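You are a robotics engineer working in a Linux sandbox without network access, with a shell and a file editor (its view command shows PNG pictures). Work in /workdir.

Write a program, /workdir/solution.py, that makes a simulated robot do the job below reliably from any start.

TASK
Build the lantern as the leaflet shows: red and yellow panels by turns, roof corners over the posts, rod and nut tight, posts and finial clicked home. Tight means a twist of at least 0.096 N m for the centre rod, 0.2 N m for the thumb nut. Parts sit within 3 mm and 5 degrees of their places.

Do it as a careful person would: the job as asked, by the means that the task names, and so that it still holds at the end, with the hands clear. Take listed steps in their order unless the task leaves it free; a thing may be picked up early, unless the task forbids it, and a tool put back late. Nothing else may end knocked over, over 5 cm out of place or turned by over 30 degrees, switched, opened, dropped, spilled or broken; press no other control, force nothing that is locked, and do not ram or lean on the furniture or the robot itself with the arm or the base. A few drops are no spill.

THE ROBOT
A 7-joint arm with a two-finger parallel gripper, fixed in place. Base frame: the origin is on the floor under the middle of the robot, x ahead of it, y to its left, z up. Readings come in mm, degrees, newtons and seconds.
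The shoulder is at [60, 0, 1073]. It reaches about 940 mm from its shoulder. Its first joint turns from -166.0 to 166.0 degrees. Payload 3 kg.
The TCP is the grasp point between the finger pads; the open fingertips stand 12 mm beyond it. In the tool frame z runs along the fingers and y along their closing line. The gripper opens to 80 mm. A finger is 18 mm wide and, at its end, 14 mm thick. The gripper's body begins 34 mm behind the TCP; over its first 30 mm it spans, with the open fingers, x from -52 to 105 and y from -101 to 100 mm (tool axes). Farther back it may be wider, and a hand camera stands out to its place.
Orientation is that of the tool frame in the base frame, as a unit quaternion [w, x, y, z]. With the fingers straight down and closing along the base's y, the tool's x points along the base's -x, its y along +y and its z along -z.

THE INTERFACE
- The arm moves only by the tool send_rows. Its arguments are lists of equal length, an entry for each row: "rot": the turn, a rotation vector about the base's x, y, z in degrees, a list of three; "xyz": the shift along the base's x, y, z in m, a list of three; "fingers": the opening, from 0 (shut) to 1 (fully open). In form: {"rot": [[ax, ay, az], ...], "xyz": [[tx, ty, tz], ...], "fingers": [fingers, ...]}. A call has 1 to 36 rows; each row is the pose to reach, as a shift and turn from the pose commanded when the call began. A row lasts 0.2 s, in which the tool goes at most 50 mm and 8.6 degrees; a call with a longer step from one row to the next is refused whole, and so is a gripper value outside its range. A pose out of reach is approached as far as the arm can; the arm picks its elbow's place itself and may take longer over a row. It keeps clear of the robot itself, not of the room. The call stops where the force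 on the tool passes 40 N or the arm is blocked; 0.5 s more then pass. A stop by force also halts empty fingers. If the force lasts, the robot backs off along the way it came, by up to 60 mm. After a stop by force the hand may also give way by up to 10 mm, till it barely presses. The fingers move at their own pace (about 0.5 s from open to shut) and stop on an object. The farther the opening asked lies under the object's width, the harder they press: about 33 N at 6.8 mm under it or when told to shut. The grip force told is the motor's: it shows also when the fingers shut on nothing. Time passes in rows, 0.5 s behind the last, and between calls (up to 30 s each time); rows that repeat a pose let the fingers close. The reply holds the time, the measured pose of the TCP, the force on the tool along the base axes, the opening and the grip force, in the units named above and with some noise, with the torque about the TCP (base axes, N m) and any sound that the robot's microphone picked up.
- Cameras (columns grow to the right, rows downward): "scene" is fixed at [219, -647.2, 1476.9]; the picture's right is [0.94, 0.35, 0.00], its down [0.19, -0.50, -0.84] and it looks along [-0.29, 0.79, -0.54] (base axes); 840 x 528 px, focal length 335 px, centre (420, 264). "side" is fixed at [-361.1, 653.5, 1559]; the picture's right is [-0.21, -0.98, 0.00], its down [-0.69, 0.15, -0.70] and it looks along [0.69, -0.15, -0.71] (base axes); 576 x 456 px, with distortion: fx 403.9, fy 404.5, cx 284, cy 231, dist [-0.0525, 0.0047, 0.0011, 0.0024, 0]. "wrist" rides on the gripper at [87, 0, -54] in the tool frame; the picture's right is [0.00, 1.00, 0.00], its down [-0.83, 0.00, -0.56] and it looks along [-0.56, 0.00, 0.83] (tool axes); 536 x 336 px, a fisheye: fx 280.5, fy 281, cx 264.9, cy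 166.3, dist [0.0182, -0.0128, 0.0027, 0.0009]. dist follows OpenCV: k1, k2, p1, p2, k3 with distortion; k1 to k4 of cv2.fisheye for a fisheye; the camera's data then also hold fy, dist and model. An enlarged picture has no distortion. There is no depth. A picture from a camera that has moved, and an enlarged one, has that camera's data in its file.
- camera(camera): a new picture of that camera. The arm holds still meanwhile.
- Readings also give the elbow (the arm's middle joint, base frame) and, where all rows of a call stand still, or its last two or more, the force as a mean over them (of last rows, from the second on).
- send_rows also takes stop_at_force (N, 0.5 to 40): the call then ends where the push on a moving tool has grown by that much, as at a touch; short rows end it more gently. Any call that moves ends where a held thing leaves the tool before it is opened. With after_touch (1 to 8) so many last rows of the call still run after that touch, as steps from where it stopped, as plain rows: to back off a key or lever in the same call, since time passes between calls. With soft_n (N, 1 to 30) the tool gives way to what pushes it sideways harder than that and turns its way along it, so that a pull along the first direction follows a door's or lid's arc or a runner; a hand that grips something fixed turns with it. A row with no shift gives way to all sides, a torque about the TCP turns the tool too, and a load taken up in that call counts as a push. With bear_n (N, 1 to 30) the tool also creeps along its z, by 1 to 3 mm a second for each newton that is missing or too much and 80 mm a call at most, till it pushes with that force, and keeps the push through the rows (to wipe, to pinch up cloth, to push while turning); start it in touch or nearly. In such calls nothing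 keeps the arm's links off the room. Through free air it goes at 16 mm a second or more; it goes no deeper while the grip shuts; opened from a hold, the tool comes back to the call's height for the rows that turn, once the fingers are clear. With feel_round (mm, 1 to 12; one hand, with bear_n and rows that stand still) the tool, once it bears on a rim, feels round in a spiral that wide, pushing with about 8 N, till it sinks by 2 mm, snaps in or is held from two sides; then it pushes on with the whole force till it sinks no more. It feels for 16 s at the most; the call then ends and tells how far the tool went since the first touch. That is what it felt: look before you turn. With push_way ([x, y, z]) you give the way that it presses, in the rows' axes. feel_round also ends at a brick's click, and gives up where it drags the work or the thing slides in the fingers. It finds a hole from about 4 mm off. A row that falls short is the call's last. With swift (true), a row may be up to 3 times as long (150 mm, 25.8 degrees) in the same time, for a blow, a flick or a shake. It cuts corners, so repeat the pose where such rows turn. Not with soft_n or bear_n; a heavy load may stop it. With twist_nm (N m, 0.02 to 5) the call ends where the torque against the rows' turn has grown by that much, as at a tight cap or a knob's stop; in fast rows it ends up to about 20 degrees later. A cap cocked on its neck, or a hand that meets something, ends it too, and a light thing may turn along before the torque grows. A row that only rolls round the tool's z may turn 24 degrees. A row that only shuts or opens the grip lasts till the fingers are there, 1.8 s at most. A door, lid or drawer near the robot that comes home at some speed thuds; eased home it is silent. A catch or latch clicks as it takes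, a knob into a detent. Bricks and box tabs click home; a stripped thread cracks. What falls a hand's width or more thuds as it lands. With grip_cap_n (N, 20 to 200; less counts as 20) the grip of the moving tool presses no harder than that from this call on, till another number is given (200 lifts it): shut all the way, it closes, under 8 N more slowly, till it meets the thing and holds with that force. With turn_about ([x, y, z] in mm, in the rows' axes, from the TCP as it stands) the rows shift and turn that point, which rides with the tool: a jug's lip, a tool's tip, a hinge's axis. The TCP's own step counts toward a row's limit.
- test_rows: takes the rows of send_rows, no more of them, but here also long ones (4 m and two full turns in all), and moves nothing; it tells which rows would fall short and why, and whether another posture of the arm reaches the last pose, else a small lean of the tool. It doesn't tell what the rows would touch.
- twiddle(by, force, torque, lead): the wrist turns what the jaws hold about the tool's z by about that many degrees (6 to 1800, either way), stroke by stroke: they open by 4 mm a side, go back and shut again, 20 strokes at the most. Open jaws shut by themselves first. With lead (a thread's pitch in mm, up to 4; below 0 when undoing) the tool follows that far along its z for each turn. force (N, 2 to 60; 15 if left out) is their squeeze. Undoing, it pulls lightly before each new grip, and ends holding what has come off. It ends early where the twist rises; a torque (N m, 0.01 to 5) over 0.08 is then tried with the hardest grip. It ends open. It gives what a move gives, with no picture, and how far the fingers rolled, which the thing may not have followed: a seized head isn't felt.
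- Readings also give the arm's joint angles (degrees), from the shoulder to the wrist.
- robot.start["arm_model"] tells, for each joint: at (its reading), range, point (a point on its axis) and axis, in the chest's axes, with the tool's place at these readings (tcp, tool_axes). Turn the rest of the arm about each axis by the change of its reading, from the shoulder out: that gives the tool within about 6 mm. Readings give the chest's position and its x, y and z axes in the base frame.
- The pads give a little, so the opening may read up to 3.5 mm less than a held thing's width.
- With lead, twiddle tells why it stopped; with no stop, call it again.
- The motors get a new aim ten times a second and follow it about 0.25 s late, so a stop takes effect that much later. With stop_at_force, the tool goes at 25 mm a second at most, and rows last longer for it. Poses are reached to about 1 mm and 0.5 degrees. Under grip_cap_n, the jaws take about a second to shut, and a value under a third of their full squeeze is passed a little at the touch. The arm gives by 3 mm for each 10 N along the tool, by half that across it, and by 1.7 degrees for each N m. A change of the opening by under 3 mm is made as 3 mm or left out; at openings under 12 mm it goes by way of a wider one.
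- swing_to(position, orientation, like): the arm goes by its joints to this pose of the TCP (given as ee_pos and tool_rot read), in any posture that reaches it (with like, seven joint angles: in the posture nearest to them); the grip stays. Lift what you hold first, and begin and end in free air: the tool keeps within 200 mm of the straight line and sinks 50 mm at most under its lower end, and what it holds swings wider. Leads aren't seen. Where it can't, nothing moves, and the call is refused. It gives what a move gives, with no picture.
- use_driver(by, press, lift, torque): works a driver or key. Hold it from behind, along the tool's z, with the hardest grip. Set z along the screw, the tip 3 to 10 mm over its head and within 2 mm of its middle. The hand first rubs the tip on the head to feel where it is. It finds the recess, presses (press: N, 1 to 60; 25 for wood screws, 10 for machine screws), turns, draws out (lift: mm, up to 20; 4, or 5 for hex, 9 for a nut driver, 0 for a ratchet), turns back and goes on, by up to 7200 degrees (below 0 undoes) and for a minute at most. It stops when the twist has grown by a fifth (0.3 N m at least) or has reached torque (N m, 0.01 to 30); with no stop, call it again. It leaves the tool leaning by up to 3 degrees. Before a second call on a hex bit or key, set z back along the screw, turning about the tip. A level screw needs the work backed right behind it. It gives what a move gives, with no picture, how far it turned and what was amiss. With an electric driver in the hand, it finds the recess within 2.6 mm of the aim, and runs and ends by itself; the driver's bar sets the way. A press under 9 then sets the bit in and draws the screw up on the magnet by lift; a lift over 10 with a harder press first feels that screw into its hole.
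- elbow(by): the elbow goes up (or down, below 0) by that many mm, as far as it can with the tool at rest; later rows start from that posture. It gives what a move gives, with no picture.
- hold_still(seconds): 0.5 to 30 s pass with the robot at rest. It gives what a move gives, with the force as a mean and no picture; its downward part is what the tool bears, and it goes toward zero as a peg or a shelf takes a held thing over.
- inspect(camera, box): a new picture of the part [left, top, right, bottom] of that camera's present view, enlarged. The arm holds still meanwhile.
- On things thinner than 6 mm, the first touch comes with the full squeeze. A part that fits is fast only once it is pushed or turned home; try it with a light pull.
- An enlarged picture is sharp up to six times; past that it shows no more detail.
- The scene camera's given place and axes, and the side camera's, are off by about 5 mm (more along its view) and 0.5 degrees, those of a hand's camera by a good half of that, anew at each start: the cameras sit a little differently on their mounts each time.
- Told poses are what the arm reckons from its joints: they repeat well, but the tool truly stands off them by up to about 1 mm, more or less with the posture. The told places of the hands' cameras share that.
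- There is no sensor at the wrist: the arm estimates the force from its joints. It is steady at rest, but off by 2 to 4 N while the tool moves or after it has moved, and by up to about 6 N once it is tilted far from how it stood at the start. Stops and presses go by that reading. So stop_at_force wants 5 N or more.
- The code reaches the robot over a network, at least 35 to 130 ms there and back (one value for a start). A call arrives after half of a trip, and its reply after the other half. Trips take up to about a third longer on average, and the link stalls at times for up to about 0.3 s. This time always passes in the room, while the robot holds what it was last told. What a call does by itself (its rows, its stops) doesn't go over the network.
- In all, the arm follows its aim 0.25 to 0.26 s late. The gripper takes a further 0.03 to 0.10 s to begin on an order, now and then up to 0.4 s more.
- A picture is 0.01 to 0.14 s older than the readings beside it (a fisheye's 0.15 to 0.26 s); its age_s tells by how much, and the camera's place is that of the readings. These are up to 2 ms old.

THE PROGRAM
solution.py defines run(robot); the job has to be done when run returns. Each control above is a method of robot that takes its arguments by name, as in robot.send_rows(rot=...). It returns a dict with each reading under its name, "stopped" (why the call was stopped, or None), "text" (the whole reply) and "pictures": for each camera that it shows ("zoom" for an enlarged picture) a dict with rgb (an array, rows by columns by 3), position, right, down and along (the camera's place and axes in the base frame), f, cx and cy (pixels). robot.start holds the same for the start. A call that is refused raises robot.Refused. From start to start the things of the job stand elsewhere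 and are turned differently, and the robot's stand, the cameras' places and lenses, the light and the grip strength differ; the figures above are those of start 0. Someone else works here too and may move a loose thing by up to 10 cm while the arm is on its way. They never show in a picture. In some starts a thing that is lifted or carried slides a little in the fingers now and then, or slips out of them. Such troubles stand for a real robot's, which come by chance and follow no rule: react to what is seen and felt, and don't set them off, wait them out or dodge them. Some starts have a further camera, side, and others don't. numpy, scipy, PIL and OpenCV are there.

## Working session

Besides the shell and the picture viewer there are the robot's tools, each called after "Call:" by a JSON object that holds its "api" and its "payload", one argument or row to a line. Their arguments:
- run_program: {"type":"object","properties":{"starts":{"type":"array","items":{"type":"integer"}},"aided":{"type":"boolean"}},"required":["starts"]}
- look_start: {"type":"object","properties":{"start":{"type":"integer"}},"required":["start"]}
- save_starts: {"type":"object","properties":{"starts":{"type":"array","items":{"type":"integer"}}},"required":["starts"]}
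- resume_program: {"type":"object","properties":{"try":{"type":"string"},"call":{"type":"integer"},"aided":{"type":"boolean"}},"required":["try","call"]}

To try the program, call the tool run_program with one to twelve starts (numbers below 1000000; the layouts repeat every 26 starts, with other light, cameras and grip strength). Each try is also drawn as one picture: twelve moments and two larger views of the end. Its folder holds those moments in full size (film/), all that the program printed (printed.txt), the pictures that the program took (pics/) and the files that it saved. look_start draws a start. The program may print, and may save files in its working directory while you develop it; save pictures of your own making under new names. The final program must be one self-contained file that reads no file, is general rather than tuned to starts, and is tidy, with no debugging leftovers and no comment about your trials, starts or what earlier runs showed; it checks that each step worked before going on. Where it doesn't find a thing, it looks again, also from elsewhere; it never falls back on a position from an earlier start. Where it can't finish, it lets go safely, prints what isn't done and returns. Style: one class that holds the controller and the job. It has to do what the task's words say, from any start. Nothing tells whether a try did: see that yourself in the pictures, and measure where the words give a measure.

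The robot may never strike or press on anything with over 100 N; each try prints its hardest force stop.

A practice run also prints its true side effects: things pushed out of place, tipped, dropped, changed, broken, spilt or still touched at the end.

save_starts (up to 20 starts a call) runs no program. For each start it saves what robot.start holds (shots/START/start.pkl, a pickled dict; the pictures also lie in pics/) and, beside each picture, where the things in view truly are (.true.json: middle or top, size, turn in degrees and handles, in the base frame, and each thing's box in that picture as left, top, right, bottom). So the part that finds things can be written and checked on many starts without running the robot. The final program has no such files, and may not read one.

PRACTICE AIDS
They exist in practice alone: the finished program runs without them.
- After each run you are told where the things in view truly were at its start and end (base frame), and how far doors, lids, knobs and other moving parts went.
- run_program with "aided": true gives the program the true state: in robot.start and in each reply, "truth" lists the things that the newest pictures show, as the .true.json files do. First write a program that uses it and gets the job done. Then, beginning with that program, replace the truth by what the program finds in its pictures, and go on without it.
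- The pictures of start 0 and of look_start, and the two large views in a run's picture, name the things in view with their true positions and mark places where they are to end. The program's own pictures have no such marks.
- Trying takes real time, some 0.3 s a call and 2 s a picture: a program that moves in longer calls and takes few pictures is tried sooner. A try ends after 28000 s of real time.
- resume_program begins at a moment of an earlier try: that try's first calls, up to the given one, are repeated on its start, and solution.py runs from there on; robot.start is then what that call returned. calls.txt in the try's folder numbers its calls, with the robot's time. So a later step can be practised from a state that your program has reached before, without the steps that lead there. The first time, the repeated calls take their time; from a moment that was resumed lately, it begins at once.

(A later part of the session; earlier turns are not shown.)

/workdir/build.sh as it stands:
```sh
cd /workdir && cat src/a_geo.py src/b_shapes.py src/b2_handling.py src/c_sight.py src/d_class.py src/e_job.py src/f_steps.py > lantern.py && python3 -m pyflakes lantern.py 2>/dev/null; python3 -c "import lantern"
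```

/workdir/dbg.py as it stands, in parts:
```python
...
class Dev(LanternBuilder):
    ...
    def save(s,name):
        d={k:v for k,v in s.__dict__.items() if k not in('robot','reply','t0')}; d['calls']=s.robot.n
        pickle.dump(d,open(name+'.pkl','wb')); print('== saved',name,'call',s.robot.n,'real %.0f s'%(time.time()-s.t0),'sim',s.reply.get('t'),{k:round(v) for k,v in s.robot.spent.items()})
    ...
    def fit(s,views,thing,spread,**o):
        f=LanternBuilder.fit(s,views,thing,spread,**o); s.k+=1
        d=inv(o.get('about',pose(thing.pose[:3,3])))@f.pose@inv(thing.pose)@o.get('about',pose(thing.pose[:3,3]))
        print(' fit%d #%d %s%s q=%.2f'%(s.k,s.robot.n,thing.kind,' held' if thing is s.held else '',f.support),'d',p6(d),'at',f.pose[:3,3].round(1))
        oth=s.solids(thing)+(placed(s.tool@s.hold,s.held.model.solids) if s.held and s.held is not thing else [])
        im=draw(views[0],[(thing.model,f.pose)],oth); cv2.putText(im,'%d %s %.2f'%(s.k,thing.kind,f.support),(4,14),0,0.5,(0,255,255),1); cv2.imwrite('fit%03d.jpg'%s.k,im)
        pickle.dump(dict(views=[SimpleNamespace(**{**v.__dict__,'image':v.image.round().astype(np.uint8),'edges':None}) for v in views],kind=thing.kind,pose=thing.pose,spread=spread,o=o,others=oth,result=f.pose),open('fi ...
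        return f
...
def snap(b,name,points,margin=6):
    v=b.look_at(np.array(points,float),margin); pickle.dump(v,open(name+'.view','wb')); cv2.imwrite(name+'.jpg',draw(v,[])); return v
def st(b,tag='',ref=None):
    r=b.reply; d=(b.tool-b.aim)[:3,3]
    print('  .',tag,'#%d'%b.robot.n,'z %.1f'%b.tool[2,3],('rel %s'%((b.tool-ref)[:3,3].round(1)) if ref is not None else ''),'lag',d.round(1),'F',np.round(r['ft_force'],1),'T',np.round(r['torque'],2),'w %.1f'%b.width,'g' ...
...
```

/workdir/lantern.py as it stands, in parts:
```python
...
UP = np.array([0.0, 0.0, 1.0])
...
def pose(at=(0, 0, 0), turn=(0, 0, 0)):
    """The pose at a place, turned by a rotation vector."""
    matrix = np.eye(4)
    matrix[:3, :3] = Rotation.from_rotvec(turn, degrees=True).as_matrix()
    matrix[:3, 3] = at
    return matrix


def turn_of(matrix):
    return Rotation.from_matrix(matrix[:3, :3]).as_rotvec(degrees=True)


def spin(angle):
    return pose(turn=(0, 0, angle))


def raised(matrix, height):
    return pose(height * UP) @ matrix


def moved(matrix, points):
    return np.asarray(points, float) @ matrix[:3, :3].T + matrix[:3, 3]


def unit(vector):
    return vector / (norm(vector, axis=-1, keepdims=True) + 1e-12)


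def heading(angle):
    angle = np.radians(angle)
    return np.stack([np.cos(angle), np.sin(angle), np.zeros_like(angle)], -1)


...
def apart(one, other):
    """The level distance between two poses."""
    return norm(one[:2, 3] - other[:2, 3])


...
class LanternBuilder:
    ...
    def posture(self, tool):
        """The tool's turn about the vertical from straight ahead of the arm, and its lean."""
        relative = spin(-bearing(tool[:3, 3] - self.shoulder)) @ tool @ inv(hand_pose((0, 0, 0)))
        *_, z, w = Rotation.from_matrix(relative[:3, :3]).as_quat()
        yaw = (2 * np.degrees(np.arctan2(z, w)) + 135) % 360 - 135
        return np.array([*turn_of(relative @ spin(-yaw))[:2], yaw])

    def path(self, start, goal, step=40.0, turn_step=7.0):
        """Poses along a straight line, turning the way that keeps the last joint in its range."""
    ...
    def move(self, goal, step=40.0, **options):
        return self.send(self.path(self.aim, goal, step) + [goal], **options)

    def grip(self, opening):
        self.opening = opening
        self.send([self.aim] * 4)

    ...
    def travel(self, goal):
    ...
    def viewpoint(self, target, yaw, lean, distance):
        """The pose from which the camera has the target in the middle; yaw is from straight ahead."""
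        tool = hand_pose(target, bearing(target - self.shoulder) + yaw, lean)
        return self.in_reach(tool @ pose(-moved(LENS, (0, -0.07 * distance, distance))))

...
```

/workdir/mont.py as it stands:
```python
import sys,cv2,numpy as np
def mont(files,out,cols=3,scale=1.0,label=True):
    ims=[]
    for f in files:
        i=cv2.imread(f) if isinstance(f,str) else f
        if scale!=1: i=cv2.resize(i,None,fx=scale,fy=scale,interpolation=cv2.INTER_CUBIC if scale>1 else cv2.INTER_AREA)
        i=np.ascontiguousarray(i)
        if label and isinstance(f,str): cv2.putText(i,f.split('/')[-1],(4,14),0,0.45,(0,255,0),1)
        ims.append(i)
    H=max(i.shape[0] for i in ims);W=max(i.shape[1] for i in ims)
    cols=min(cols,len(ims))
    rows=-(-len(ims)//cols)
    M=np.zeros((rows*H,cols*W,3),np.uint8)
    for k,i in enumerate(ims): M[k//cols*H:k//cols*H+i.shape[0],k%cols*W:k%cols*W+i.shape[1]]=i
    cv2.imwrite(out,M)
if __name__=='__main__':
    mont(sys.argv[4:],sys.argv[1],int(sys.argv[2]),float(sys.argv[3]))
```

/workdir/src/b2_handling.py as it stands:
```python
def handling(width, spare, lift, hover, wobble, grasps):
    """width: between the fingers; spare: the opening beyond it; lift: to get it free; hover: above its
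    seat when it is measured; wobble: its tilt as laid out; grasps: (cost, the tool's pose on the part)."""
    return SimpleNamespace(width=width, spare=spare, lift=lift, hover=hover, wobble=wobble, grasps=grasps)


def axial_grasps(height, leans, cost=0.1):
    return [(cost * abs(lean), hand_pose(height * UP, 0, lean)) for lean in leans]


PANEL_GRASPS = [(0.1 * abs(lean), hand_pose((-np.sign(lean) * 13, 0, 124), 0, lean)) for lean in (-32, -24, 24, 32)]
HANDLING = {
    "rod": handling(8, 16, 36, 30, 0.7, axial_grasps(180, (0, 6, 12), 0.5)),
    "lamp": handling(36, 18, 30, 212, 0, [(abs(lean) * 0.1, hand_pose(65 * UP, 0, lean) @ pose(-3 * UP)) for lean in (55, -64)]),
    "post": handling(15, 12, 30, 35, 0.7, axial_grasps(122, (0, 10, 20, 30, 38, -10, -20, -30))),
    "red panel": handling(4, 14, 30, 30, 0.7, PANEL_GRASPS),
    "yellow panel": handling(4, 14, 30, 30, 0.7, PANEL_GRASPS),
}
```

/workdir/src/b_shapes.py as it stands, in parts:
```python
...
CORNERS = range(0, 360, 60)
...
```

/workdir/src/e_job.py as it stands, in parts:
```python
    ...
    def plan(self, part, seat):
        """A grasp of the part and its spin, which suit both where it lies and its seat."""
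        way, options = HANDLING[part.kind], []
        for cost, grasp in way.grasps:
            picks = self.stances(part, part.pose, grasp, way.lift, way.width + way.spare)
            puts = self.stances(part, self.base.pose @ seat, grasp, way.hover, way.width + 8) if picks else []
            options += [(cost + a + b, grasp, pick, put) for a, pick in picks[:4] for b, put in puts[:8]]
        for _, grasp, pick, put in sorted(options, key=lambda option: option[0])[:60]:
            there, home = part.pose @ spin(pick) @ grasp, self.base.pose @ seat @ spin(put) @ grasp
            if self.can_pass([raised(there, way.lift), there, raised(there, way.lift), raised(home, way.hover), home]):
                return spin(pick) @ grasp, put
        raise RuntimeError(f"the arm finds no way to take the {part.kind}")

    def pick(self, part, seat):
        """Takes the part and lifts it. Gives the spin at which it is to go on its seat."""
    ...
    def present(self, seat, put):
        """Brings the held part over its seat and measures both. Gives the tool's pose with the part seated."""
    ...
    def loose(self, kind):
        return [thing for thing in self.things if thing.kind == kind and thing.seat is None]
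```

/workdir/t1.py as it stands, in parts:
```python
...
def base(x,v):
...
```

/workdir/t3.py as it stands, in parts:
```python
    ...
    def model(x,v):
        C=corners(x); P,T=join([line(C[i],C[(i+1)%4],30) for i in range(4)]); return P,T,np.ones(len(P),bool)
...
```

```bash
cd /workdir; sed -i 's/return spin(pick) @ grasp, put$/return spin(pick) @ grasp, put - pick/' src/e_job.py; bash build.sh
cat > solution.py <<'E'
import sys; sys.path.insert(0,'/workdir')
from dbg import *
def run(robot):
    b=Dev(robot,('026_start0','lamp_in'))
    posts=sorted(b.loose('post'),key=lambda p:apart(p.pose,pose(b.shoulder)))
    seats=sorted([pose(78*heading(a)+22*UP) for a in CORNERS],key=lambda s:-apart(b.base.pose@s,pose(b.shoulder)))
    put=b.pick(posts[0],seats[0]); st(b,'picked')
    home=b.present(seats[0],put); print(b.posture(home),'put',put); b.put=put; b.seat=seats[0]; b.home=home; b.save('post_over')
    def tip(tag): st(b,tag); print('      tip',((b.tool-home)@b.hold)[:3,3].round(2))
    for h in (20,16,14):
        b.move(raised(home,h),3); tip('h%d'%h)
    T=b.tool@b.hold; snap(b,'a',moved(T,[(0,0,-10),(0,0,15)]),12)
    for h in (9,5,1,-3,-7,-11,-15,-19):
        b.move(raised(home,h),2); tip('h%d'%h)
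        if b.reply['ft_force'][2]>27: break
    snap(b,'b',moved(T,[(0,0,-10),(0,0,15)]),12)
E
```

```text
(no output)
```

Call:
{"api": "resume_program", "payload": {
  "try": "026_start0",
  "call": 158
}}

```text
start 0: the program ran to its end; ended at 344 s after 23 calls; force stops 0; side effects: nl post5 is still touched; picture: runs/027_start0/film.png
truly, at the start (base frame, mm): lantern base middle [444.0, 513.0, 763.0], turned -124.0 degrees; red panel middle [595.0, 412.0, 814.0], turned -133.0 degrees; yellow panel middle [704.0, 309.0, 814.0], turned -133.0 degrees; red panel middle [632.0, 378.0, 814.0], turned -133.0 degrees; yellow panel middle [741.0, 274.0, 814.0], turned -133.0 degrees; red panel middle [668.0, 343.0, 814.0], turned -133.0 degrees; yellow panel middle [777.0, 240.0, 814.0], turned -133.0 degrees; tube lamp middle [638.0, 130.0, 785.0], turned 79.0 degrees; spoked top frame middle [539.0, 258.0, 760.0], turned -43.0 degrees; lantern roof middle [198.0, 636.0, 772.0], turned -46.0 degrees; centre rod middle [137.0, 793.0, 848.0], turned 44.0 degrees; thumb nut middle [602.0, 85.0, 754.0], turned 56.0 degrees; roof finial middle [34.0, 696.0, 759.0], turned -135.0 degrees; corner post middle [191.0, 859.0, 820.0], turned 44.0 degrees; corner post middle [226.0, 823.0, 820.0], turned 44.0 degrees; corner post middle [260.0, 787.0, 820.0], turned 44.0 degrees
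truly, at the end (base frame, mm): lantern base middle [442.0, 514.0, 763.0], turned -125.0 degrees; red panel middle [595.0, 412.0, 814.0], turned -133.0 degrees; yellow panel middle [704.0, 309.0, 814.0], turned -133.0 degrees; red panel middle [632.0, 378.0, 814.0], turned -133.0 degrees; yellow panel middle [741.0, 274.0, 814.0], turned -133.0 degrees; red panel middle [668.0, 343.0, 814.0], turned -133.0 degrees; yellow panel middle [777.0, 240.0, 814.0], turned -133.0 degrees; tube lamp middle [442.0, 513.0, 811.0], turned 149.0 degrees; spoked top frame middle [539.0, 258.0, 760.0], turned -43.0 degrees; lantern roof middle [198.0, 636.0, 772.0], turned -46.0 degrees; centre rod middle [442.0, 514.0, 874.0], turned -179.0 degrees; thumb nut middle [602.0, 85.0, 754.0], turned 56.0 degrees; roof finial middle [31.0, 699.0, 759.0], turned 158.0 degrees; corner post middle [191.0, 859.0, 820.0], turned 44.0 degrees; corner post middle [226.0, 823.0, 820.0], turned 44.0 degrees; corner post middle [260.0, 787.0, 820.0], turned 44.0 degrees
 plan post pick [ 0.  0. 23.] 654 put spin 45 tests 1 2.0s
 fit16 #162 post q=0.84 d [1.4 1.8 0.0 | -0.4 0.1 -0.0] at [364.4 678.9 747.7]
  . picked #166 z 899.0  lag [ 0.1  0.2 -0.6] F [-2.8  1.   0.2] T [-0.24 -0.4   0.13] w 14.8 g 33.1 
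 fit17 #168 base q=0.96 d [-0.1 0.1 0.2 | 0.0 -0.0 0.0] at [441.2 513.4 740.5]
 fit18 #168 post held q=0.85 d [-0.0 -0.4 -0.4 | 0.1 -0.0 0.0] at [486.6 576.1 797.1]
[-0.11  0.11 31.4 ] put 45
== saved post_over call 168 real 22 s sim 328.8 {'test_rows': 1, 'send_rows': 17, 'inspect': 2}
  . h20 #169 z 903.8  lag [ 0.3 -0.3  0. ] F [-2.9 -0.7 -0.2] T [-0.07 -0.51  0.22] w 14.8 g 33.0 
      tip [ 0.73 -0.82 20.01]
  . h16 #170 z 899.7  lag [-0.  -0.2 -0.1] F [-3.7  0.2 -0.7] T [-0.17 -0.38  0.26] w 14.8 g 33.1 
      tip [ 0.43 -0.72 15.91]
  . h14 #171 z 897.5  lag [ 0.2 -0.5 -0.3] F [-3.8 -0.8 -0.2] T [-0.07 -0.55  0.25] w 14.8 g 33.2 
      tip [ 0.46 -0.84 13.71]
  . h9 #173 z 893.0  lag [-0.   0.   0.2] F [-3.7  0.1  1.1] T [-0.04 -0.47  0.21] w 14.8 g 33.1 
      tip [ 0.26 -0.34  9.21]
  . h5 #174 z 888.8  lag [-0.2  0.2  0. ] F [-2.1  0.3  0.6] T [-0.26 -0.11  0.32] w 14.8 g 32.3 
      tip [ 0.06 -0.14  5.01]
  . h1 #175 z 885.0  lag [-0.2  0.3  0.2] F [-2.6 -0.5  2. ] T [-0.14 -0.53  0.39] w 14.8 g 33.0 
      tip [ 0.06 -0.04  1.21]
  . h-3 #176 z 880.8  lag [-0.4  0.3  0. ] F [-2.4 -0.9  1.3] T [-0.07 -0.46  0.4 ] w 14.8 g 33.5 
      tip [-0.14 -0.04 -2.99]
  . h-7 #177 z 878.7  lag [-0.2  0.4  1.9] F [-3.3 -1.7  4.2] T [-0.02 -0.52  0.22] w 14.8 g 32.9 
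      tip [ 0.06  0.06 -5.09]
  . h-11 #178 z 878.6  lag [0.3 0.7 5.8] F [-3.3 -1.7  9.4] T [-0.3  -0.34  0.16] w 14.8 g 33.1 
      tip [ 0.56  0.36 -5.19]
   #179 send_rows {}: heard: snap
  . h-15 #179 z 877.6  lag [0.3 0.9 8.8] F [-4.5 -3.1 16.8] T [-0.16 -0.15  0.13] w 14.8 g 33.0 
      tip [ 0.74  0.72 -6.19]
  . h-19 #180 z 877.6  lag [ 0.5  1.1 12.8] F [-6.6 -4.7 23.8] T [-0.09 -0.17  0.14] w 14.8 g 33.3 
      tip [ 1.14  1.43 -6.19]
```

```bash
cd /workdir
cat > src/f_steps.py <<'E'
    # ------------------------------------------------------------ fitting

    def line_up(self, goal):
        """Brings the held part's foot, in free air, to where it is with the tool at the goal."""
        self.move(goal, 10)
        for _ in range(4):
            miss = ((goal - self.tool) @ self.hold)[:3, 3]
            if norm(miss[:2]) < 0.3 and abs(miss[2]) < 1:
                break
            self.move(pose(miss) @ self.aim)

    def lower(self, home, height, step=2.0, **options):
        """Aims straight down for a height above home. Gives the height that the tool reached."""
        self.move(raised(self.aim, home[2, 3] + height - self.aim[2, 3]), step, **options)
        return self.tool[2, 3] - home[2, 3]

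    def enter(self, home, entry):
        """Lowers the held part past the rim that it meets at the entry height; where it lands on the
        rim, tries close by. Gives home, moved to where the part went in."""
        across = unit(home[:3, 1] * (1, 1, 0))
        along = np.cross(UP, across)
        for x, y in NEAR_TRIES:
            shifted = pose(x * along + y * across) @ home
            self.line_up(raised(shifted, entry + 3))
            if self.lower(shifted, entry - 6) < entry - 3.5:
                return shifted
            self.lower(shifted, entry + 3, 10)
        raise RuntimeError(f"the {self.held.kind} does not go in")

    def click_home(self, home):
        """Pushes ever harder till the part clicks."""
        for depth in (9, 13, 17):
            height = self.lower(home, -depth, 3)
            if "heard" in self.reply:
                break
        self.lower(home, height, 10)
        return height

    def let_go(self, seat):
        part = self.held
        self.grip(HANDLING[part.kind].width + 10)
        part.seat, part.pose, self.held = seat, self.base.pose @ seat, None
        self.move(raised(self.aim, 30))
E
cat >> src/b2_handling.py <<'E'
NEAR_TRIES = [(0, 0), (1, 0), (-1, 0), (0, 0.8), (0, -0.8), (2, 0), (-2, 0), (1, 0.8), (-1, -0.8), (-1, 0.8), (1, -0.8)]
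E
bash build.sh
cat > solution.py <<'E'
import sys; sys.path.insert(0,'/workdir')
from dbg import *
def run(robot):
    b=Dev(robot,('026_start0','lamp_in'))
    posts=sorted(b.loose('post'),key=lambda p:apart(p.pose,pose(b.shoulder)))
    seats=sorted([pose(78*heading(a)+16*UP) for a in CORNERS],key=lambda s:-apart(b.base.pose@s,pose(b.shoulder)))
    for post,seat in zip(posts,seats):
        put=b.pick(post,seat); home=b.present(seat,put); n=b.robot.n
        h2=b.enter(home,18); print('  entered',(h2-home)[:3,3],b.robot.n-n,'calls; posture',b.posture(home).round())
        print('  click at %.1f'%b.click_home(h2)); st(b); b.let_go(seat)
    b.save('posts_in')
    b.travel(b.viewpoint(moved(b.base.pose,120*UP),0,-20,260)); v=snap(b,'a',[moved(p.pose,(0,0,z)) for p in posts for z in (0,144)],10)
    for p in posts: b.fit([v],p,(0.3,0.3,1,1,1,0))
E
```

```text
(no output)
```

Call:
{"api": "resume_program", "payload": {
  "try": "026_start0",
  "call": 158
}}

```text
start 0: the program ran to its end; ended at 477 s after 106 calls; force stops 0; side effects: none; picture: runs/028_start0/film.png
truly, at the start (base frame, mm): lantern base middle [444.0, 513.0, 763.0], turned -124.0 degrees; red panel middle [595.0, 412.0, 814.0], turned -133.0 degrees; yellow panel middle [704.0, 309.0, 814.0], turned -133.0 degrees; red panel middle [632.0, 378.0, 814.0], turned -133.0 degrees; yellow panel middle [741.0, 274.0, 814.0], turned -133.0 degrees; red panel middle [668.0, 343.0, 814.0], turned -133.0 degrees; yellow panel middle [777.0, 240.0, 814.0], turned -133.0 degrees; tube lamp middle [638.0, 130.0, 785.0], turned 79.0 degrees; spoked top frame middle [539.0, 258.0, 760.0], turned -43.0 degrees; lantern roof middle [198.0, 636.0, 772.0], turned -46.0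 degrees; centre rod middle [137.0, 793.0, 848.0], turned 44.0 degrees; thumb nut middle [602.0, 85.0, 754.0], turned 56.0 degrees; roof finial middle [34.0, 696.0, 759.0], turned -135.0 degrees; corner post middle [191.0, 859.0, 820.0], turned 44.0 degrees; corner post middle [226.0, 823.0, 820.0], turned 44.0 degrees; corner post middle [260.0, 787.0, 820.0], turned 44.0 degrees
truly, at the end (base frame, mm): lantern base middle [442.0, 514.0, 763.0], turned -125.0 degrees; red panel middle [595.0, 412.0, 814.0], turned -133.0 degrees; yellow panel middle [704.0, 309.0, 814.0], turned -133.0 degrees; red panel middle [632.0, 378.0, 814.0], turned -133.0 degrees; yellow panel middle [741.0, 274.0, 814.0], turned -133.0 degrees; red panel middle [668.0, 343.0, 814.0], turned -133.0 degrees; yellow panel middle [777.0, 240.0, 814.0], turned -133.0 degrees; tube lamp middle [442.0, 512.0, 811.0], turned 149.0 degrees; spoked top frame middle [539.0, 258.0, 760.0], turned -43.0 degrees; lantern roof middle [198.0, 636.0, 772.0], turned -46.0 degrees; centre rod middle [442.0, 514.0, 874.0], turned -179.0 degrees; thumb nut middle [602.0, 85.0, 754.0], turned 56.0 degrees; roof finial middle [31.0, 699.0, 759.0], turned 158.0 degrees; corner post middle [397.0, 450.0, 828.0], turned 25.0 degrees; corner post middle [364.0, 521.0, 828.0], turned 11.0 degrees; corner post middle [474.0, 443.0, 828.0], turned 25.0 degrees
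1.2 2.0 0.0 | -0.2 0.0 -0.0] at [294.9 751.1 747.6]
 fit23 #199 base q=0.98 d [0.3 0.1 0.0 | -0.0 -0.0 -0.0] at [441.4 513.6 740.2]
 fit24 #199 post held q=0.78 d [-0.0 -0.3 -0.6 | -0.0 -0.0 0.0] at [408.4 583.1 791.8]
  entered [0. 0. 0.] 3 calls; posture [ 4. -9. 26.]
   #203 send_rows {}: heard: snap
  click at 0.3
  .  #204 z 878.0  lag [ 0.4 -0.   0. ] F [0.6 0.2 1.1] T [ 0.02 -0.44  0.2 ] w 14.8 g 33.4 
 plan post pick [  2. -10.  13.] 689 put spin 30 tests 1 1.6s
 fit25 #209 post q=0.82 d [1.2 2.1 0.1 | -0.4 0.0 -0.0] at [260.2 787.4 747.7]
 fit26 #216 base q=0.96 d [-0.1 -0.2 -0.0 | 0.0 -0.0 -0.0] at [441.2 513.4 740.2]
 fit27 #216 post held q=0.80 d [-0.0 0.0 -0.7 | 0.2 -0.0 -0.0] at [474.1 442.  791.5]
  entered [0. 0. 0.] 6 calls; posture [ 4. -9. 23.]
   #223 send_rows {}: heard: snap
  click at 0.4
  .  #224 z 877.7  lag [0.3 0.1 0. ] F [-1.9 -0.1  1.7] T [ 0.07 -0.64  0.1 ] w 14.8 g 33.1 
 plan post pick [  4. -20.  10.] 686 put spin 15 tests 1 1.1s
 fit28 #230 post q=0.85 d [0.9 2.2 0.0 | -0.3 0.0 -0.0] at [225.3 823.5 747.6]
 fit29 #236 base q=0.97 d [-0.0 0.2 0.1 | 0.0 0.0 0.0] at [441.2 513.6 740.3]
 fit30 #236 post held q=0.83 d [-0.0 -0.1 0.1 | 0.1 -0.0 -0.0] at [363.9 520.6 790.6]
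  entered [0. 0. 0.] 6 calls; posture [ -2. -20.  -5.]
   #243 send_rows {}: heard: snap
  click at -0.8
  .  #244 z 877.9  lag [0.5 1.  0. ] F [-0.2  1.8  4.1] T [-0.19 -0.36  0.27] w 14.8 g 33.0 
 plan post pick [  4. -30.   7.] 691 put spin 30 tests 1 0.8s
 fit31 #249 post q=0.85 d [0.9 2.3 0.1 | -0.4 0.0 0.0] at [190.6 859.6 747.7]
 fit32 #256 base q=0.99 d [0.1 -0.4 -0.2 | -0.0 0.0 0.0] at [441.3 513.2 740. ]
 fit33 #256 post held q=0.77 d [-0.0 0.3 -0.0 | 0.1 -0.0 -0.0] at [395.3 449.3 790.5]
  entered [0. 0. 0.] 2 calls; posture [  8. -29.  17.]
   #259 send_rows {}: heard: snap
  click at -0.3
  .  #260 z 877.1  lag [0.4 0.8 0. ] F [-1.9  2.9  2. ] T [-0.13 -0.57 -0.07] w 14.8 g 32.6 
== saved posts_in call 262 real 292 s sim 472.8 {'test_rows': 4, 'send_rows': 264, 'inspect': 13}
 fit34 #264 post q=0.77 d [-0.1 0.1 0.1 | -0.3 0.2 -0.0] at [486.2 577.1 756.1]
 fit35 #264 post q=0.92 d [-0.0 0.2 0.1 | -0.2 0.2 -0.0] at [519.  506.3 756.1]
 fit36 #264 post q=0.93 d [-0.0 0.0 0.1 | -0.3 0.1 -0.0] at [408.6 584.  756.1]
 fit37 #264 post q=1.00 d [0.1 0.1 -0.0 | -0.1 0.1 0.0] at [474.2 442.6 756.1]
 fit38 #264 post q=0.96 d [0.1 0.2 0.1 | -0.2 -0.1 -0.0] at [363.8 520.4 756.1]
 fit39 #264 post q=0.95 d [-0.2 0.1 0.0 | -0.1 0.1 -0.0] at [396.2 449.6 756.1]
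```

```bash
cd /workdir; head -c 2600 runs/028_start0/printed.txt
```

```text
 plan post pick [ 0.  0. 23.] 654 put spin 45 tests 1 1.8s
 fit16 #162 post q=0.83 d [1.2 1.7 0.0 | -0.4 0.1 -0.0] at [364.3 678.9 747.7]
 fit17 #168 base q=0.95 d [0.1 0.0 0.1 | -0.0 -0.0 0.0] at [441.4 513.3 740.4]
 fit18 #168 post held q=0.79 d [-0.0 0.1 -0.5 | -0.1 -0.0 -0.0] at [486.3 576.5 791.9]
  entered [0. 0. 0.] 2 calls; posture [ 0.  0. 31.]
   #171 send_rows {}: heard: snap
  click at 0.1
  .  #172 z 877.7  lag [0.1 0.4 0. ] F [-1.3  2.4  1.2] T [-0.04 -0.52  0.3 ] w 14.8 g 32.7 
 plan post pick [ 0.  0. 20.] 674 put spin 0 tests 1 1.9s
 fit19 #177 post q=0.81 d [1.1 1.8 0.0 | -0.4 0.1 -0.0] at [329.5 714.9 747.7]
 fit20 #183 base q=0.98 d [-0.4 0.1 -0.2 | -0.0 0.0 0.1] at [441.1 513.5 740.2]
 fit21 #183 post held q=0.71 d [-0.0 -0.2 -0.5 | 0.1 -0.0 0.0] at [518.7 505.5 791.3]
  entered [0. 0. 0.] 2 calls; posture [ 0.  0. -8.]
   #187 send_rows {}: heard: snap
  click at 0.2
  .  #188 z 877.7  lag [1.  0.5 0. ] F [-1.7  0.9 -0.4] T [-0.04 -0.69  0.22] w 14.8 g 32.7 
 plan post pick [  3. -10.  16.] 664 put spin 45 tests 1 1.8s
 fit22 #193 post q=0.82 d [1.2 2.0 0.0 | -0.2 0.0 -0.0] at [294.9 751.1 747.6]
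 fit23 #199 base q=0.98 d [0.3 0.1 0.0 | -0.0 -0.0 -0.0] at [441.4 513.6 740.2]
 fit24 #199 post held q=0.78 d [-0.0 -0.3 -0.6 | -0.0 -0.0 0.0] at [408.4 583.1 791.8]
  entered [0. 0. 0.] 3 calls; posture [ 4. -9. 26.]
   #203 send_rows {}: heard: snap
  click at 0.3
  .  #204 z 878.0  lag [ 0.4 -0.   0. ] F [0.6 0.2 1.1] T [ 0.02 -0.44  0.2 ] w 14.8 g 33.4 
 plan post pick [  2. -10.  13.] 689 put spin 30 tests 1 1.6s
 fit25 #209 post q=0.82 d [1.2 2.1 0.1 | -0.4 0.0 -0.0] at [260.2 787.4 747.7]
 fit26 #216 base q=0.96 d [-0.1 -0.2 -0.0 | 0.0 -0.0 -0.0] at [441.2 513.4 740.2]
 fit27 #216 post held q=0.80 d [-0.0 0.0 -0.7 | 0.2 -0.0 -0.0] at [474.1 442.  791.5]
  entered [0. 0. 0.] 6 calls; posture [ 4. -9. 23.]
   #223 send_rows {}: heard: snap
  click at 0.4
  .  #224 z 877.7  lag [0.3 0.1 0. ] F [-1.9 -0.1  1.7] T [ 0.07 -0.64  0.1 ] w 14.8 g 33.1 
 plan post pick [  4. -20.  10.] 686 put spin 15 tests 1 1.1s
 fit28 #230 post q=0.85 d [0.9 2.2 0.0 | -0.3 0.0 -0.0] at [225.3 823.5 747.6]
 fit29 #236 base q=0.97 d [-0.0 0.2 0.1 | 0.0 0.0 0.0] at [441.2 513.6 740.3]
 fit30 #236 post held q=0.83 d [-0.0 -0.1 0.1 | 0.1 -0.0 -0.0] at [363.9 520.6 790.6]
  entered [0. 0. 0.] 6 calls; posture [ -2. -20.  -5.]
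   #243 send_rows {}: heard: snap
  click at -0.8
  .  #244 z 877.9  lag [0.5 1.  0. ] F [-0.2  1.8  4.1] T [-0.19 -0.36  0.27] w 14.8 g 33.0 
 plan post pick [  4. -30.   7.] 691 put spin 30 tests 1 0.8s
 fit31 #249 post q=0.85 d [0.9 2.3 
```

```bash
cd /workdir; cat > solution.py <<'E'
import sys; sys.path.insert(0,'/workdir')
from dbg import *
def run(robot):
    b=Dev(robot,('028_start0','posts_in'))
    panels=sorted(b.loose('red panel'),key=lambda p:apart(p.pose,pose(b.shoulder)))
    seat=spin(30)@pose((67.55,0,20),(0,0,90))
    put=b.pick(panels[0],seat); st(b,'picked'); home=b.present(seat,put); print(b.posture(home))
    b.put=put; b.seat=seat; b.home=home; b.save('panel_over')
    T=b.tool@b.hold; snap(b,'a',moved(T,[(-28,0,-20),(28,0,-20),(-28,0,15),(28,0,15)]),12); snap(b,'c',moved(T,[(-28,0,132),(28,0,132),(-28,0,100)]),12)
    def tip(tag): st(b,tag); print('      tip',((b.tool-home)@b.hold)[:3,3].round(2),turn_of(inv(home@b.hold)@b.tool@b.hold))
    b.line_up(raised(home,17)); tip('lined')
    for h in (9,5,1,-3,-7,-11):
        b.lower(home,h); tip('h%d'%h)
        if b.reply['ft_force'][2]>12: break
    snap(b,'b',moved(T,[(-28,0,-20),(28,0,-20),(-28,0,15),(28,0,15)]),12)
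E
```

```text
(no output)
```

Call:
{"api": "resume_program", "payload": {
  "try": "028_start0",
  "call": 262
}}

```text
start 0: the program ran to its end; ended at 498 s after 20 calls; force stops 0; side effects: nl pane0 is still touched; picture: runs/029_start0/film.png
truly, at the start (base frame, mm): lantern base middle [444.0, 513.0, 763.0], turned -124.0 degrees; red panel middle [595.0, 412.0, 814.0], turned -133.0 degrees; yellow panel middle [704.0, 309.0, 814.0], turned -133.0 degrees; red panel middle [632.0, 378.0, 814.0], turned -133.0 degrees; yellow panel middle [741.0, 274.0, 814.0], turned -133.0 degrees; red panel middle [668.0, 343.0, 814.0], turned -133.0 degrees; yellow panel middle [777.0, 240.0, 814.0], turned -133.0 degrees; tube lamp middle [638.0, 130.0, 785.0], turned 79.0 degrees; spoked top frame middle [539.0, 258.0, 760.0], turned -43.0 degrees; lantern roof middle [198.0, 636.0, 772.0], turned -46.0 degrees; centre rod middle [137.0, 793.0, 848.0], turned 44.0 degrees; thumb nut middle [602.0, 85.0, 754.0], turned 56.0 degrees; roof finial middle [34.0, 696.0, 759.0], turned -135.0 degrees; corner post middle [191.0, 859.0, 820.0], turned 44.0 degrees; corner post middle [226.0, 823.0, 820.0], turned 44.0 degrees; corner post middle [260.0, 787.0, 820.0], turned 44.0 degrees
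truly, at the end (base frame, mm): lantern base middle [442.0, 514.0, 763.0], turned -125.0 degrees; red panel middle [503.0, 542.0, 822.0], turned -65.0 degrees; yellow panel middle [704.0, 309.0, 814.0], turned -133.0 degrees; red panel middle [632.0, 378.0, 814.0], turned -133.0 degrees; yellow panel middle [741.0, 274.0, 814.0], turned -133.0 degrees; red panel middle [668.0, 343.0, 814.0], turned -133.0 degrees; yellow panel middle [777.0, 240.0, 814.0], turned -133.0 degrees; tube lamp middle [442.0, 512.0, 811.0], turned 149.0 degrees; spoked top frame middle [539.0, 258.0, 760.0], turned -43.0 degrees; lantern roof middle [198.0, 636.0, 772.0], turned -46.0 degrees; centre rod middle [442.0, 514.0, 874.0], turned -179.0 degrees; thumb nut middle [602.0, 85.0, 754.0], turned 56.0 degrees; roof finial middle [31.0, 699.0, 759.0], turned 158.0 degrees; corner post middle [397.0, 450.0, 828.0], turned 25.0 degrees; corner post middle [364.0, 521.0, 828.0], turned 11.0 degrees; corner post middle [474.0, 443.0, 828.0], turned 25.0 degrees
 plan red panel pick [  4. -24.   9.] 500 put spin 0 tests 1 0.3s
 fit34 #265 red panel q=0.99 d [1.0 0.9 0.0 | -0.2 0.0 -0.0] at [595.6 412.2 747.4]
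  . picked #269 z 900.7  lag [-0.2 -0.4 -0.8] F [-1.9 -3.2  0.9] T [ 0.04 -0.36  0.13] w 4.0 g 33.1 
 fit35 #272 base q=0.96 d [0.0 -0.0 0.1 | 0.0 0.0 -0.0] at [441.4 513.2 740.1]
 fit36 #272 red panel held q=0.93 d [-0.0 0.2 -0.4 | 0.0 -0.0 -0.0] at [502.5 541.4 789.8]
[21.87 -9.9  65.24]
== saved panel_over call 272 real 37 s sim 487.6 {'test_rows': 0, 'send_rows': 32, 'inspect': 3}
  . lined #275 z 899.2  lag [-0.2  0.3 -0.8] F [-3.4 -0.9 -1.1] T [ 0.07 -0.39  0.08] w 4.0 g 32.9 
      tip [ 0.07  0.04 16.12] [-0.05  0.15  0.06]
  . h9 #276 z 891.6  lag [-0.2  0.7 -0.4] F [-1.2  1.2  1.5] T [-0.22 -0.43  0.23] w 4.0 g 32.8 
      tip [0.2  0.65 8.54] [-0.14  0.09  0.04]
  . h5 #277 z 887.9  lag [-0.2  0.9 -0.1] F [-0.9  0.8  0. ] T [-0.07 -0.06  0.21] w 4.0 g 33.4 
      tip [0.2  0.85 4.84] [-0.14  0.09  0.04]
  . h1 #278 z 883.3  lag [ 0.1  0.8 -0.7] F [-2.4 -0.7  0.2] T [ 0.03 -0.26  0.13] w 4.0 g 32.8 
      tip [0.37 0.54 0.22] [-0.05  0.15  0.06]
  . h-3 #279 z 879.8  lag [-0.4  0.8 -0.2] F [-1.6 -1.3 -1.7] T [ 0.03 -0.15  0.17] w 4.0 g 32.8 
      tip [ 0.    0.75 -3.26] [-0.14  0.09  0.04]
  . h-7 #280 z 879.1  lag [-0.1  0.6  3.1] F [-1.4  0.2  4. ] T [-0.21 -0.2   0.16] w 4.0 g 33.1 
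      tip [ 0.61  0.65 -3.97] [-0.28  0.11 -0.05]
  . h-11 #281 z 879.1  lag [0.4 0.8 7.1] F [-2.5 -0.3 11.9] T [-0.09 -0.22  0.13] w 4.0 g 32.8 
      tip [ 0.9   0.98 -3.95] [-0.22  0.01 -0.04]
```

```bash
cd /workdir; python3 mont.py v/a.png 3 0.8 runs/029_start0/fit*.jpg runs/029_start0/{a,c,b}.jpg
```

```text
(no output)
```

View /workdir/v/a.png

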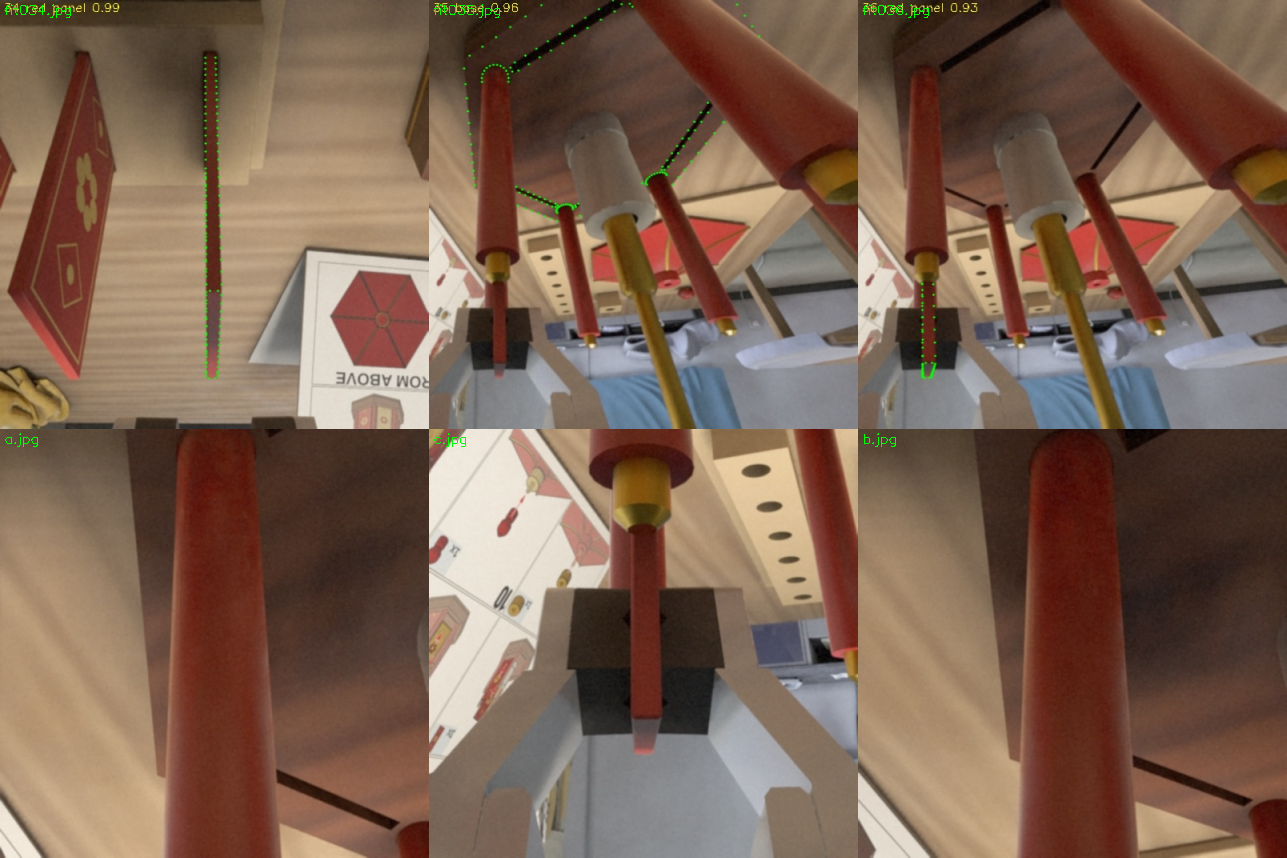

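```bash
cd /workdir
cat > solution.py <<'E'
import sys; sys.path.insert(0,'/workdir')
from dbg import *
def run(robot):
    b=Dev(robot,('028_start0','posts_in'))
    for kind,angles in (('red panel',(30,150,270)),('yellow panel',(90,210,330))):
      panels=sorted(b.loose(kind),key=lambda p:apart(p.pose,pose(b.shoulder)))
      for panel,a in zip(panels,angles):
        seat=spin(a)@pose((67.55,0,16),(0,0,90))
        put=b.pick(panel,seat); home=b.present(seat,put); n=b.robot.n
        h2=b.enter(home,18); print('  entered',(h2-home)[:3,3],b.robot.n-n,'calls; posture',b.posture(home).round())
        h=b.lower(h2,-3,3); print('  down at %.1f'%h); b.lower(h2,h); b.let_go(seat)
    b.save('panels_in')
    b.travel(b.viewpoint(moved(b.base.pose,120*UP),0,-20,260)); v=snap(b,'a',[moved(p.pose,(0,0,z)) for p in b.things if p.kind=='post' for z in (0,144)],10)
    for p in b.things:
        if 'panel' in p.kind: b.fit([v],p,(0.3,0.3,1,1,1,0.5))
    fr=b.loose('frame')[0]
    b.travel(b.viewpoint(fr.pose[:3,3],0,-10,220)); v=snap(b,'b',moved(fr.pose,fr.model.skin),10); b.fit([v],fr,(3,3,1,0.2,0.2,2))
E
```

```text
(no output)
```

Call:
{"api": "resume_program", "payload": {
  "try": "028_start0",
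  "call": 262
}}

```text
start 0: the program ran to its end; ended at 703 s after 167 calls; force stops 0; side effects: none; picture: runs/030_start0/film.png
truly, at the start (base frame, mm): lantern base middle [444.0, 513.0, 763.0], turned -124.0 degrees; red panel middle [595.0, 412.0, 814.0], turned -133.0 degrees; yellow panel middle [704.0, 309.0, 814.0], turned -133.0 degrees; red panel middle [632.0, 378.0, 814.0], turned -133.0 degrees; yellow panel middle [741.0, 274.0, 814.0], turned -133.0 degrees; red panel middle [668.0, 343.0, 814.0], turned -133.0 degrees; yellow panel middle [777.0, 240.0, 814.0], turned -133.0 degrees; tube lamp middle [638.0, 130.0, 785.0], turned 79.0 degrees; spoked top frame middle [539.0, 258.0, 760.0], turned -43.0 degrees; lantern roof middle [198.0, 636.0, 772.0], turned -46.0 degrees; centre rod middle [137.0, 793.0, 848.0], turned 44.0 degrees; thumb nut middle [602.0, 85.0, 754.0], turned 56.0 degrees; roof finial middle [34.0, 696.0, 759.0], turned -135.0 degrees; corner post middle [191.0, 859.0, 820.0], turned 44.0 degrees; corner post middle [226.0, 823.0, 820.0], turned 44.0 degrees; corner post middle [260.0, 787.0, 820.0], turned 44.0 degrees
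truly, at the end (base frame, mm): lantern base middle [442.0, 514.0, 763.0], turned -125.0 degrees; red panel middle [503.0, 542.0, 822.0], turned -65.0 degrees; yellow panel middle [448.0, 581.0, 822.0], turned 175.0 degrees; red panel middle [386.0, 552.0, 822.0], turned -125.0 degrees; yellow panel middle [381.0, 485.0, 822.0], turned -65.0 degrees; red panel middle [435.0, 446.0, 822.0], turned 175.0 degrees; yellow panel middle [497.0, 474.0, 822.0], turned -125.0 degrees; tube lamp middle [442.0, 513.0, 811.0], turned 149.0 degrees; spoked top frame middle [539.0, 258.0, 760.0], turned -43.0 degrees; lantern roof middle [198.0, 636.0, 772.0], turned -46.0 degrees; centre rod middle [442.0, 514.0, 874.0], turned -179.0 degrees; thumb nut middle [602.0, 85.0, 754.0], turned 56.0 degrees; roof finial middle [31.0, 699.0, 759.0], turned 158.0 degrees; corner post middle [397.0, 450.0, 828.0], turned 25.0 degrees; corner post middle [364.0, 521.0, 828.0], turned 11.0 degrees; corner post middle [474.0, 443.0, 828.0], turned 25.0 degrees
at [441.4 513.4 740.5]
 fit39 #292 red panel held q=0.86 d [-0.0 -0.1 -0.2 | 0.0 -0.0 0.0] at [386.3 551.9 786.4]
  entered [0. 0. 0.] 6 calls; posture [ -2. -24.  -5.]
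  down at -1.0
 plan red panel pick [  7. -23.  17.] 526 put spin 0 tests 1 0.3s
 fit40 #305 red panel q=0.97 d [0.2 0.2 0.0 | -0.0 -0.1 0.1] at [667.3 342.8 747.4]
 fit41 #312 base q=0.95 d [-0.3 0.0 -0.2 | -0.0 0.0 0.0] at [441.1 513.4 740.3]
 fit42 #312 red panel held q=0.88 d [-0.0 0.3 -0.2 | 0.0 -0.0 -0.0] at [433.9 446.  786.5]
  entered [0. 0. 0.] 6 calls; posture [-20. -13. -56.]
  down at -0.7
 plan yellow panel pick [  9. -22.  21.] 544 put spin 180 tests 1 0.2s
 fit43 #326 yellow panel q=0.91 d [1.1 1.1 0.1 | -0.3 0.1 -0.3] at [704.6 309.2 747.5]
 fit44 #333 base q=0.88 d [-0.3 -0.3 0.1 | 0.0 0.0 -0.0] at [440.9 513.  740.3]
 fit45 #333 yellow panel held q=0.87 d [-0.0 -0.1 -0.0 | 0.0 -0.0 -0.0] at [446.3 579.7 785.7]
  entered [ 1.99 -0.17  0.  ] 34 calls; posture [-21. -11. -62.]
  down at -0.7
 plan yellow panel pick [ 10. -22.  25.] 565 put spin 180 tests 1 0.2s
 fit46 #375 yellow panel q=0.94 d [0.6 0.9 0.0 | -0.1 0.1 0.2] at [740.3 274.7 747.4]
 fit47 #382 base q=0.89 d [0.7 0.3 0.1 | -0.0 0.0 0.0] at [441.6 513.3 740.4]
 fit48 #382 yellow panel held q=0.82 d [-0.0 -0.1 -0.3 | 0.0 -0.0 -0.1] at [380.7 483.7 786.9]
  entered [0. 0. 0.] 5 calls; posture [ 21. -12.  60.]
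  down at -0.7
 plan yellow panel pick [ 11. -21.  29.] 590 put spin 0 tests 1 0.2s
 fit49 #394 yellow panel q=0.96 d [0.9 0.6 0.1 | -0.1 0.0 -0.1] at [776.9 240.  747.5]
 fit50 #401 base q=0.96 d [-0.5 -0.2 -0.1 | -0.0 -0.0 -0.0] at [441.1 513.1 740.3]
 fit51 #401 yellow panel held q=0.98 d [-0.0 -0.2 -0.3 | 0.0 -0.0 -0.1] at [496.6 473.2 785.9]
  entered [0.57 0.82 0.  ] 20 calls; posture [  3. -24.   8.]
  down at -0.3
== saved panels_in call 425 real 461 s sim 696.0 {'test_rows': 1, 'send_rows': 440, 'inspect': 14}
 fit52 #427 yellow panel q=0.69 d [0.0 -0.0 -0.3 | -0.1 -0.1 0.1] at [496.3 474.3 756. ]
 fit53 #427 yellow panel q=0.95 d [-0.1 0.0 -0.3 | -0.2 0.1 0.3] at [379.7 484.8 756. ]
 fit54 #427 yellow panel q=0.93 d [0.1 0.0 -0.4 | -0.1 0.2 0.3] at [447.3 580.5 755.9]
 fit55 #427 red panel q=0.85 d [-0.1 -0.1 -0.3 | -0.1 -0.0 -0.0] at [435.  445.8 756. ]
 fit56 #427 red panel q=0.77 d [-0.1 -0.1 -0.2 | 0.3 -0.3 0.2] at [385.7 552.  756.1]
 fit57 #427 red panel q=1.00 d [0.0 0.0 -0.4 | 0.0 -0.0 -0.0] at [502.4 541.5 755.8]
 fit58 #429 frame q=0.89 d [0.1 0.9 0.8 | -0.0 0.0 0.0] at [539.2 258.7 755.1]
```

```bash
cd /workdir; grep -E "entered|down at|plan" runs/030_start0/printed.txt | head -9; python3 mont.py v/a.png 2 1 runs/030_start0/a.jpg $(ls runs/030_start0/fit*.jpg | tail -1)
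```

```text
 plan red panel pick [  4. -24.   9.] 500 put spin 0 tests 1 0.2s
  entered [0. 0. 0.] 6 calls; posture [ 22. -10.  65.]
  down at 0.0
 plan red panel pick [  6. -23.  13.] 511 put spin 180 tests 1 0.4s
  entered [0. 0. 0.] 6 calls; posture [ -2. -24.  -5.]
  down at -1.0
 plan red panel pick [  7. -23.  17.] 526 put spin 0 tests 1 0.3s
  entered [0. 0. 0.] 6 calls; posture [-20. -13. -56.]
  down at -0.7
```

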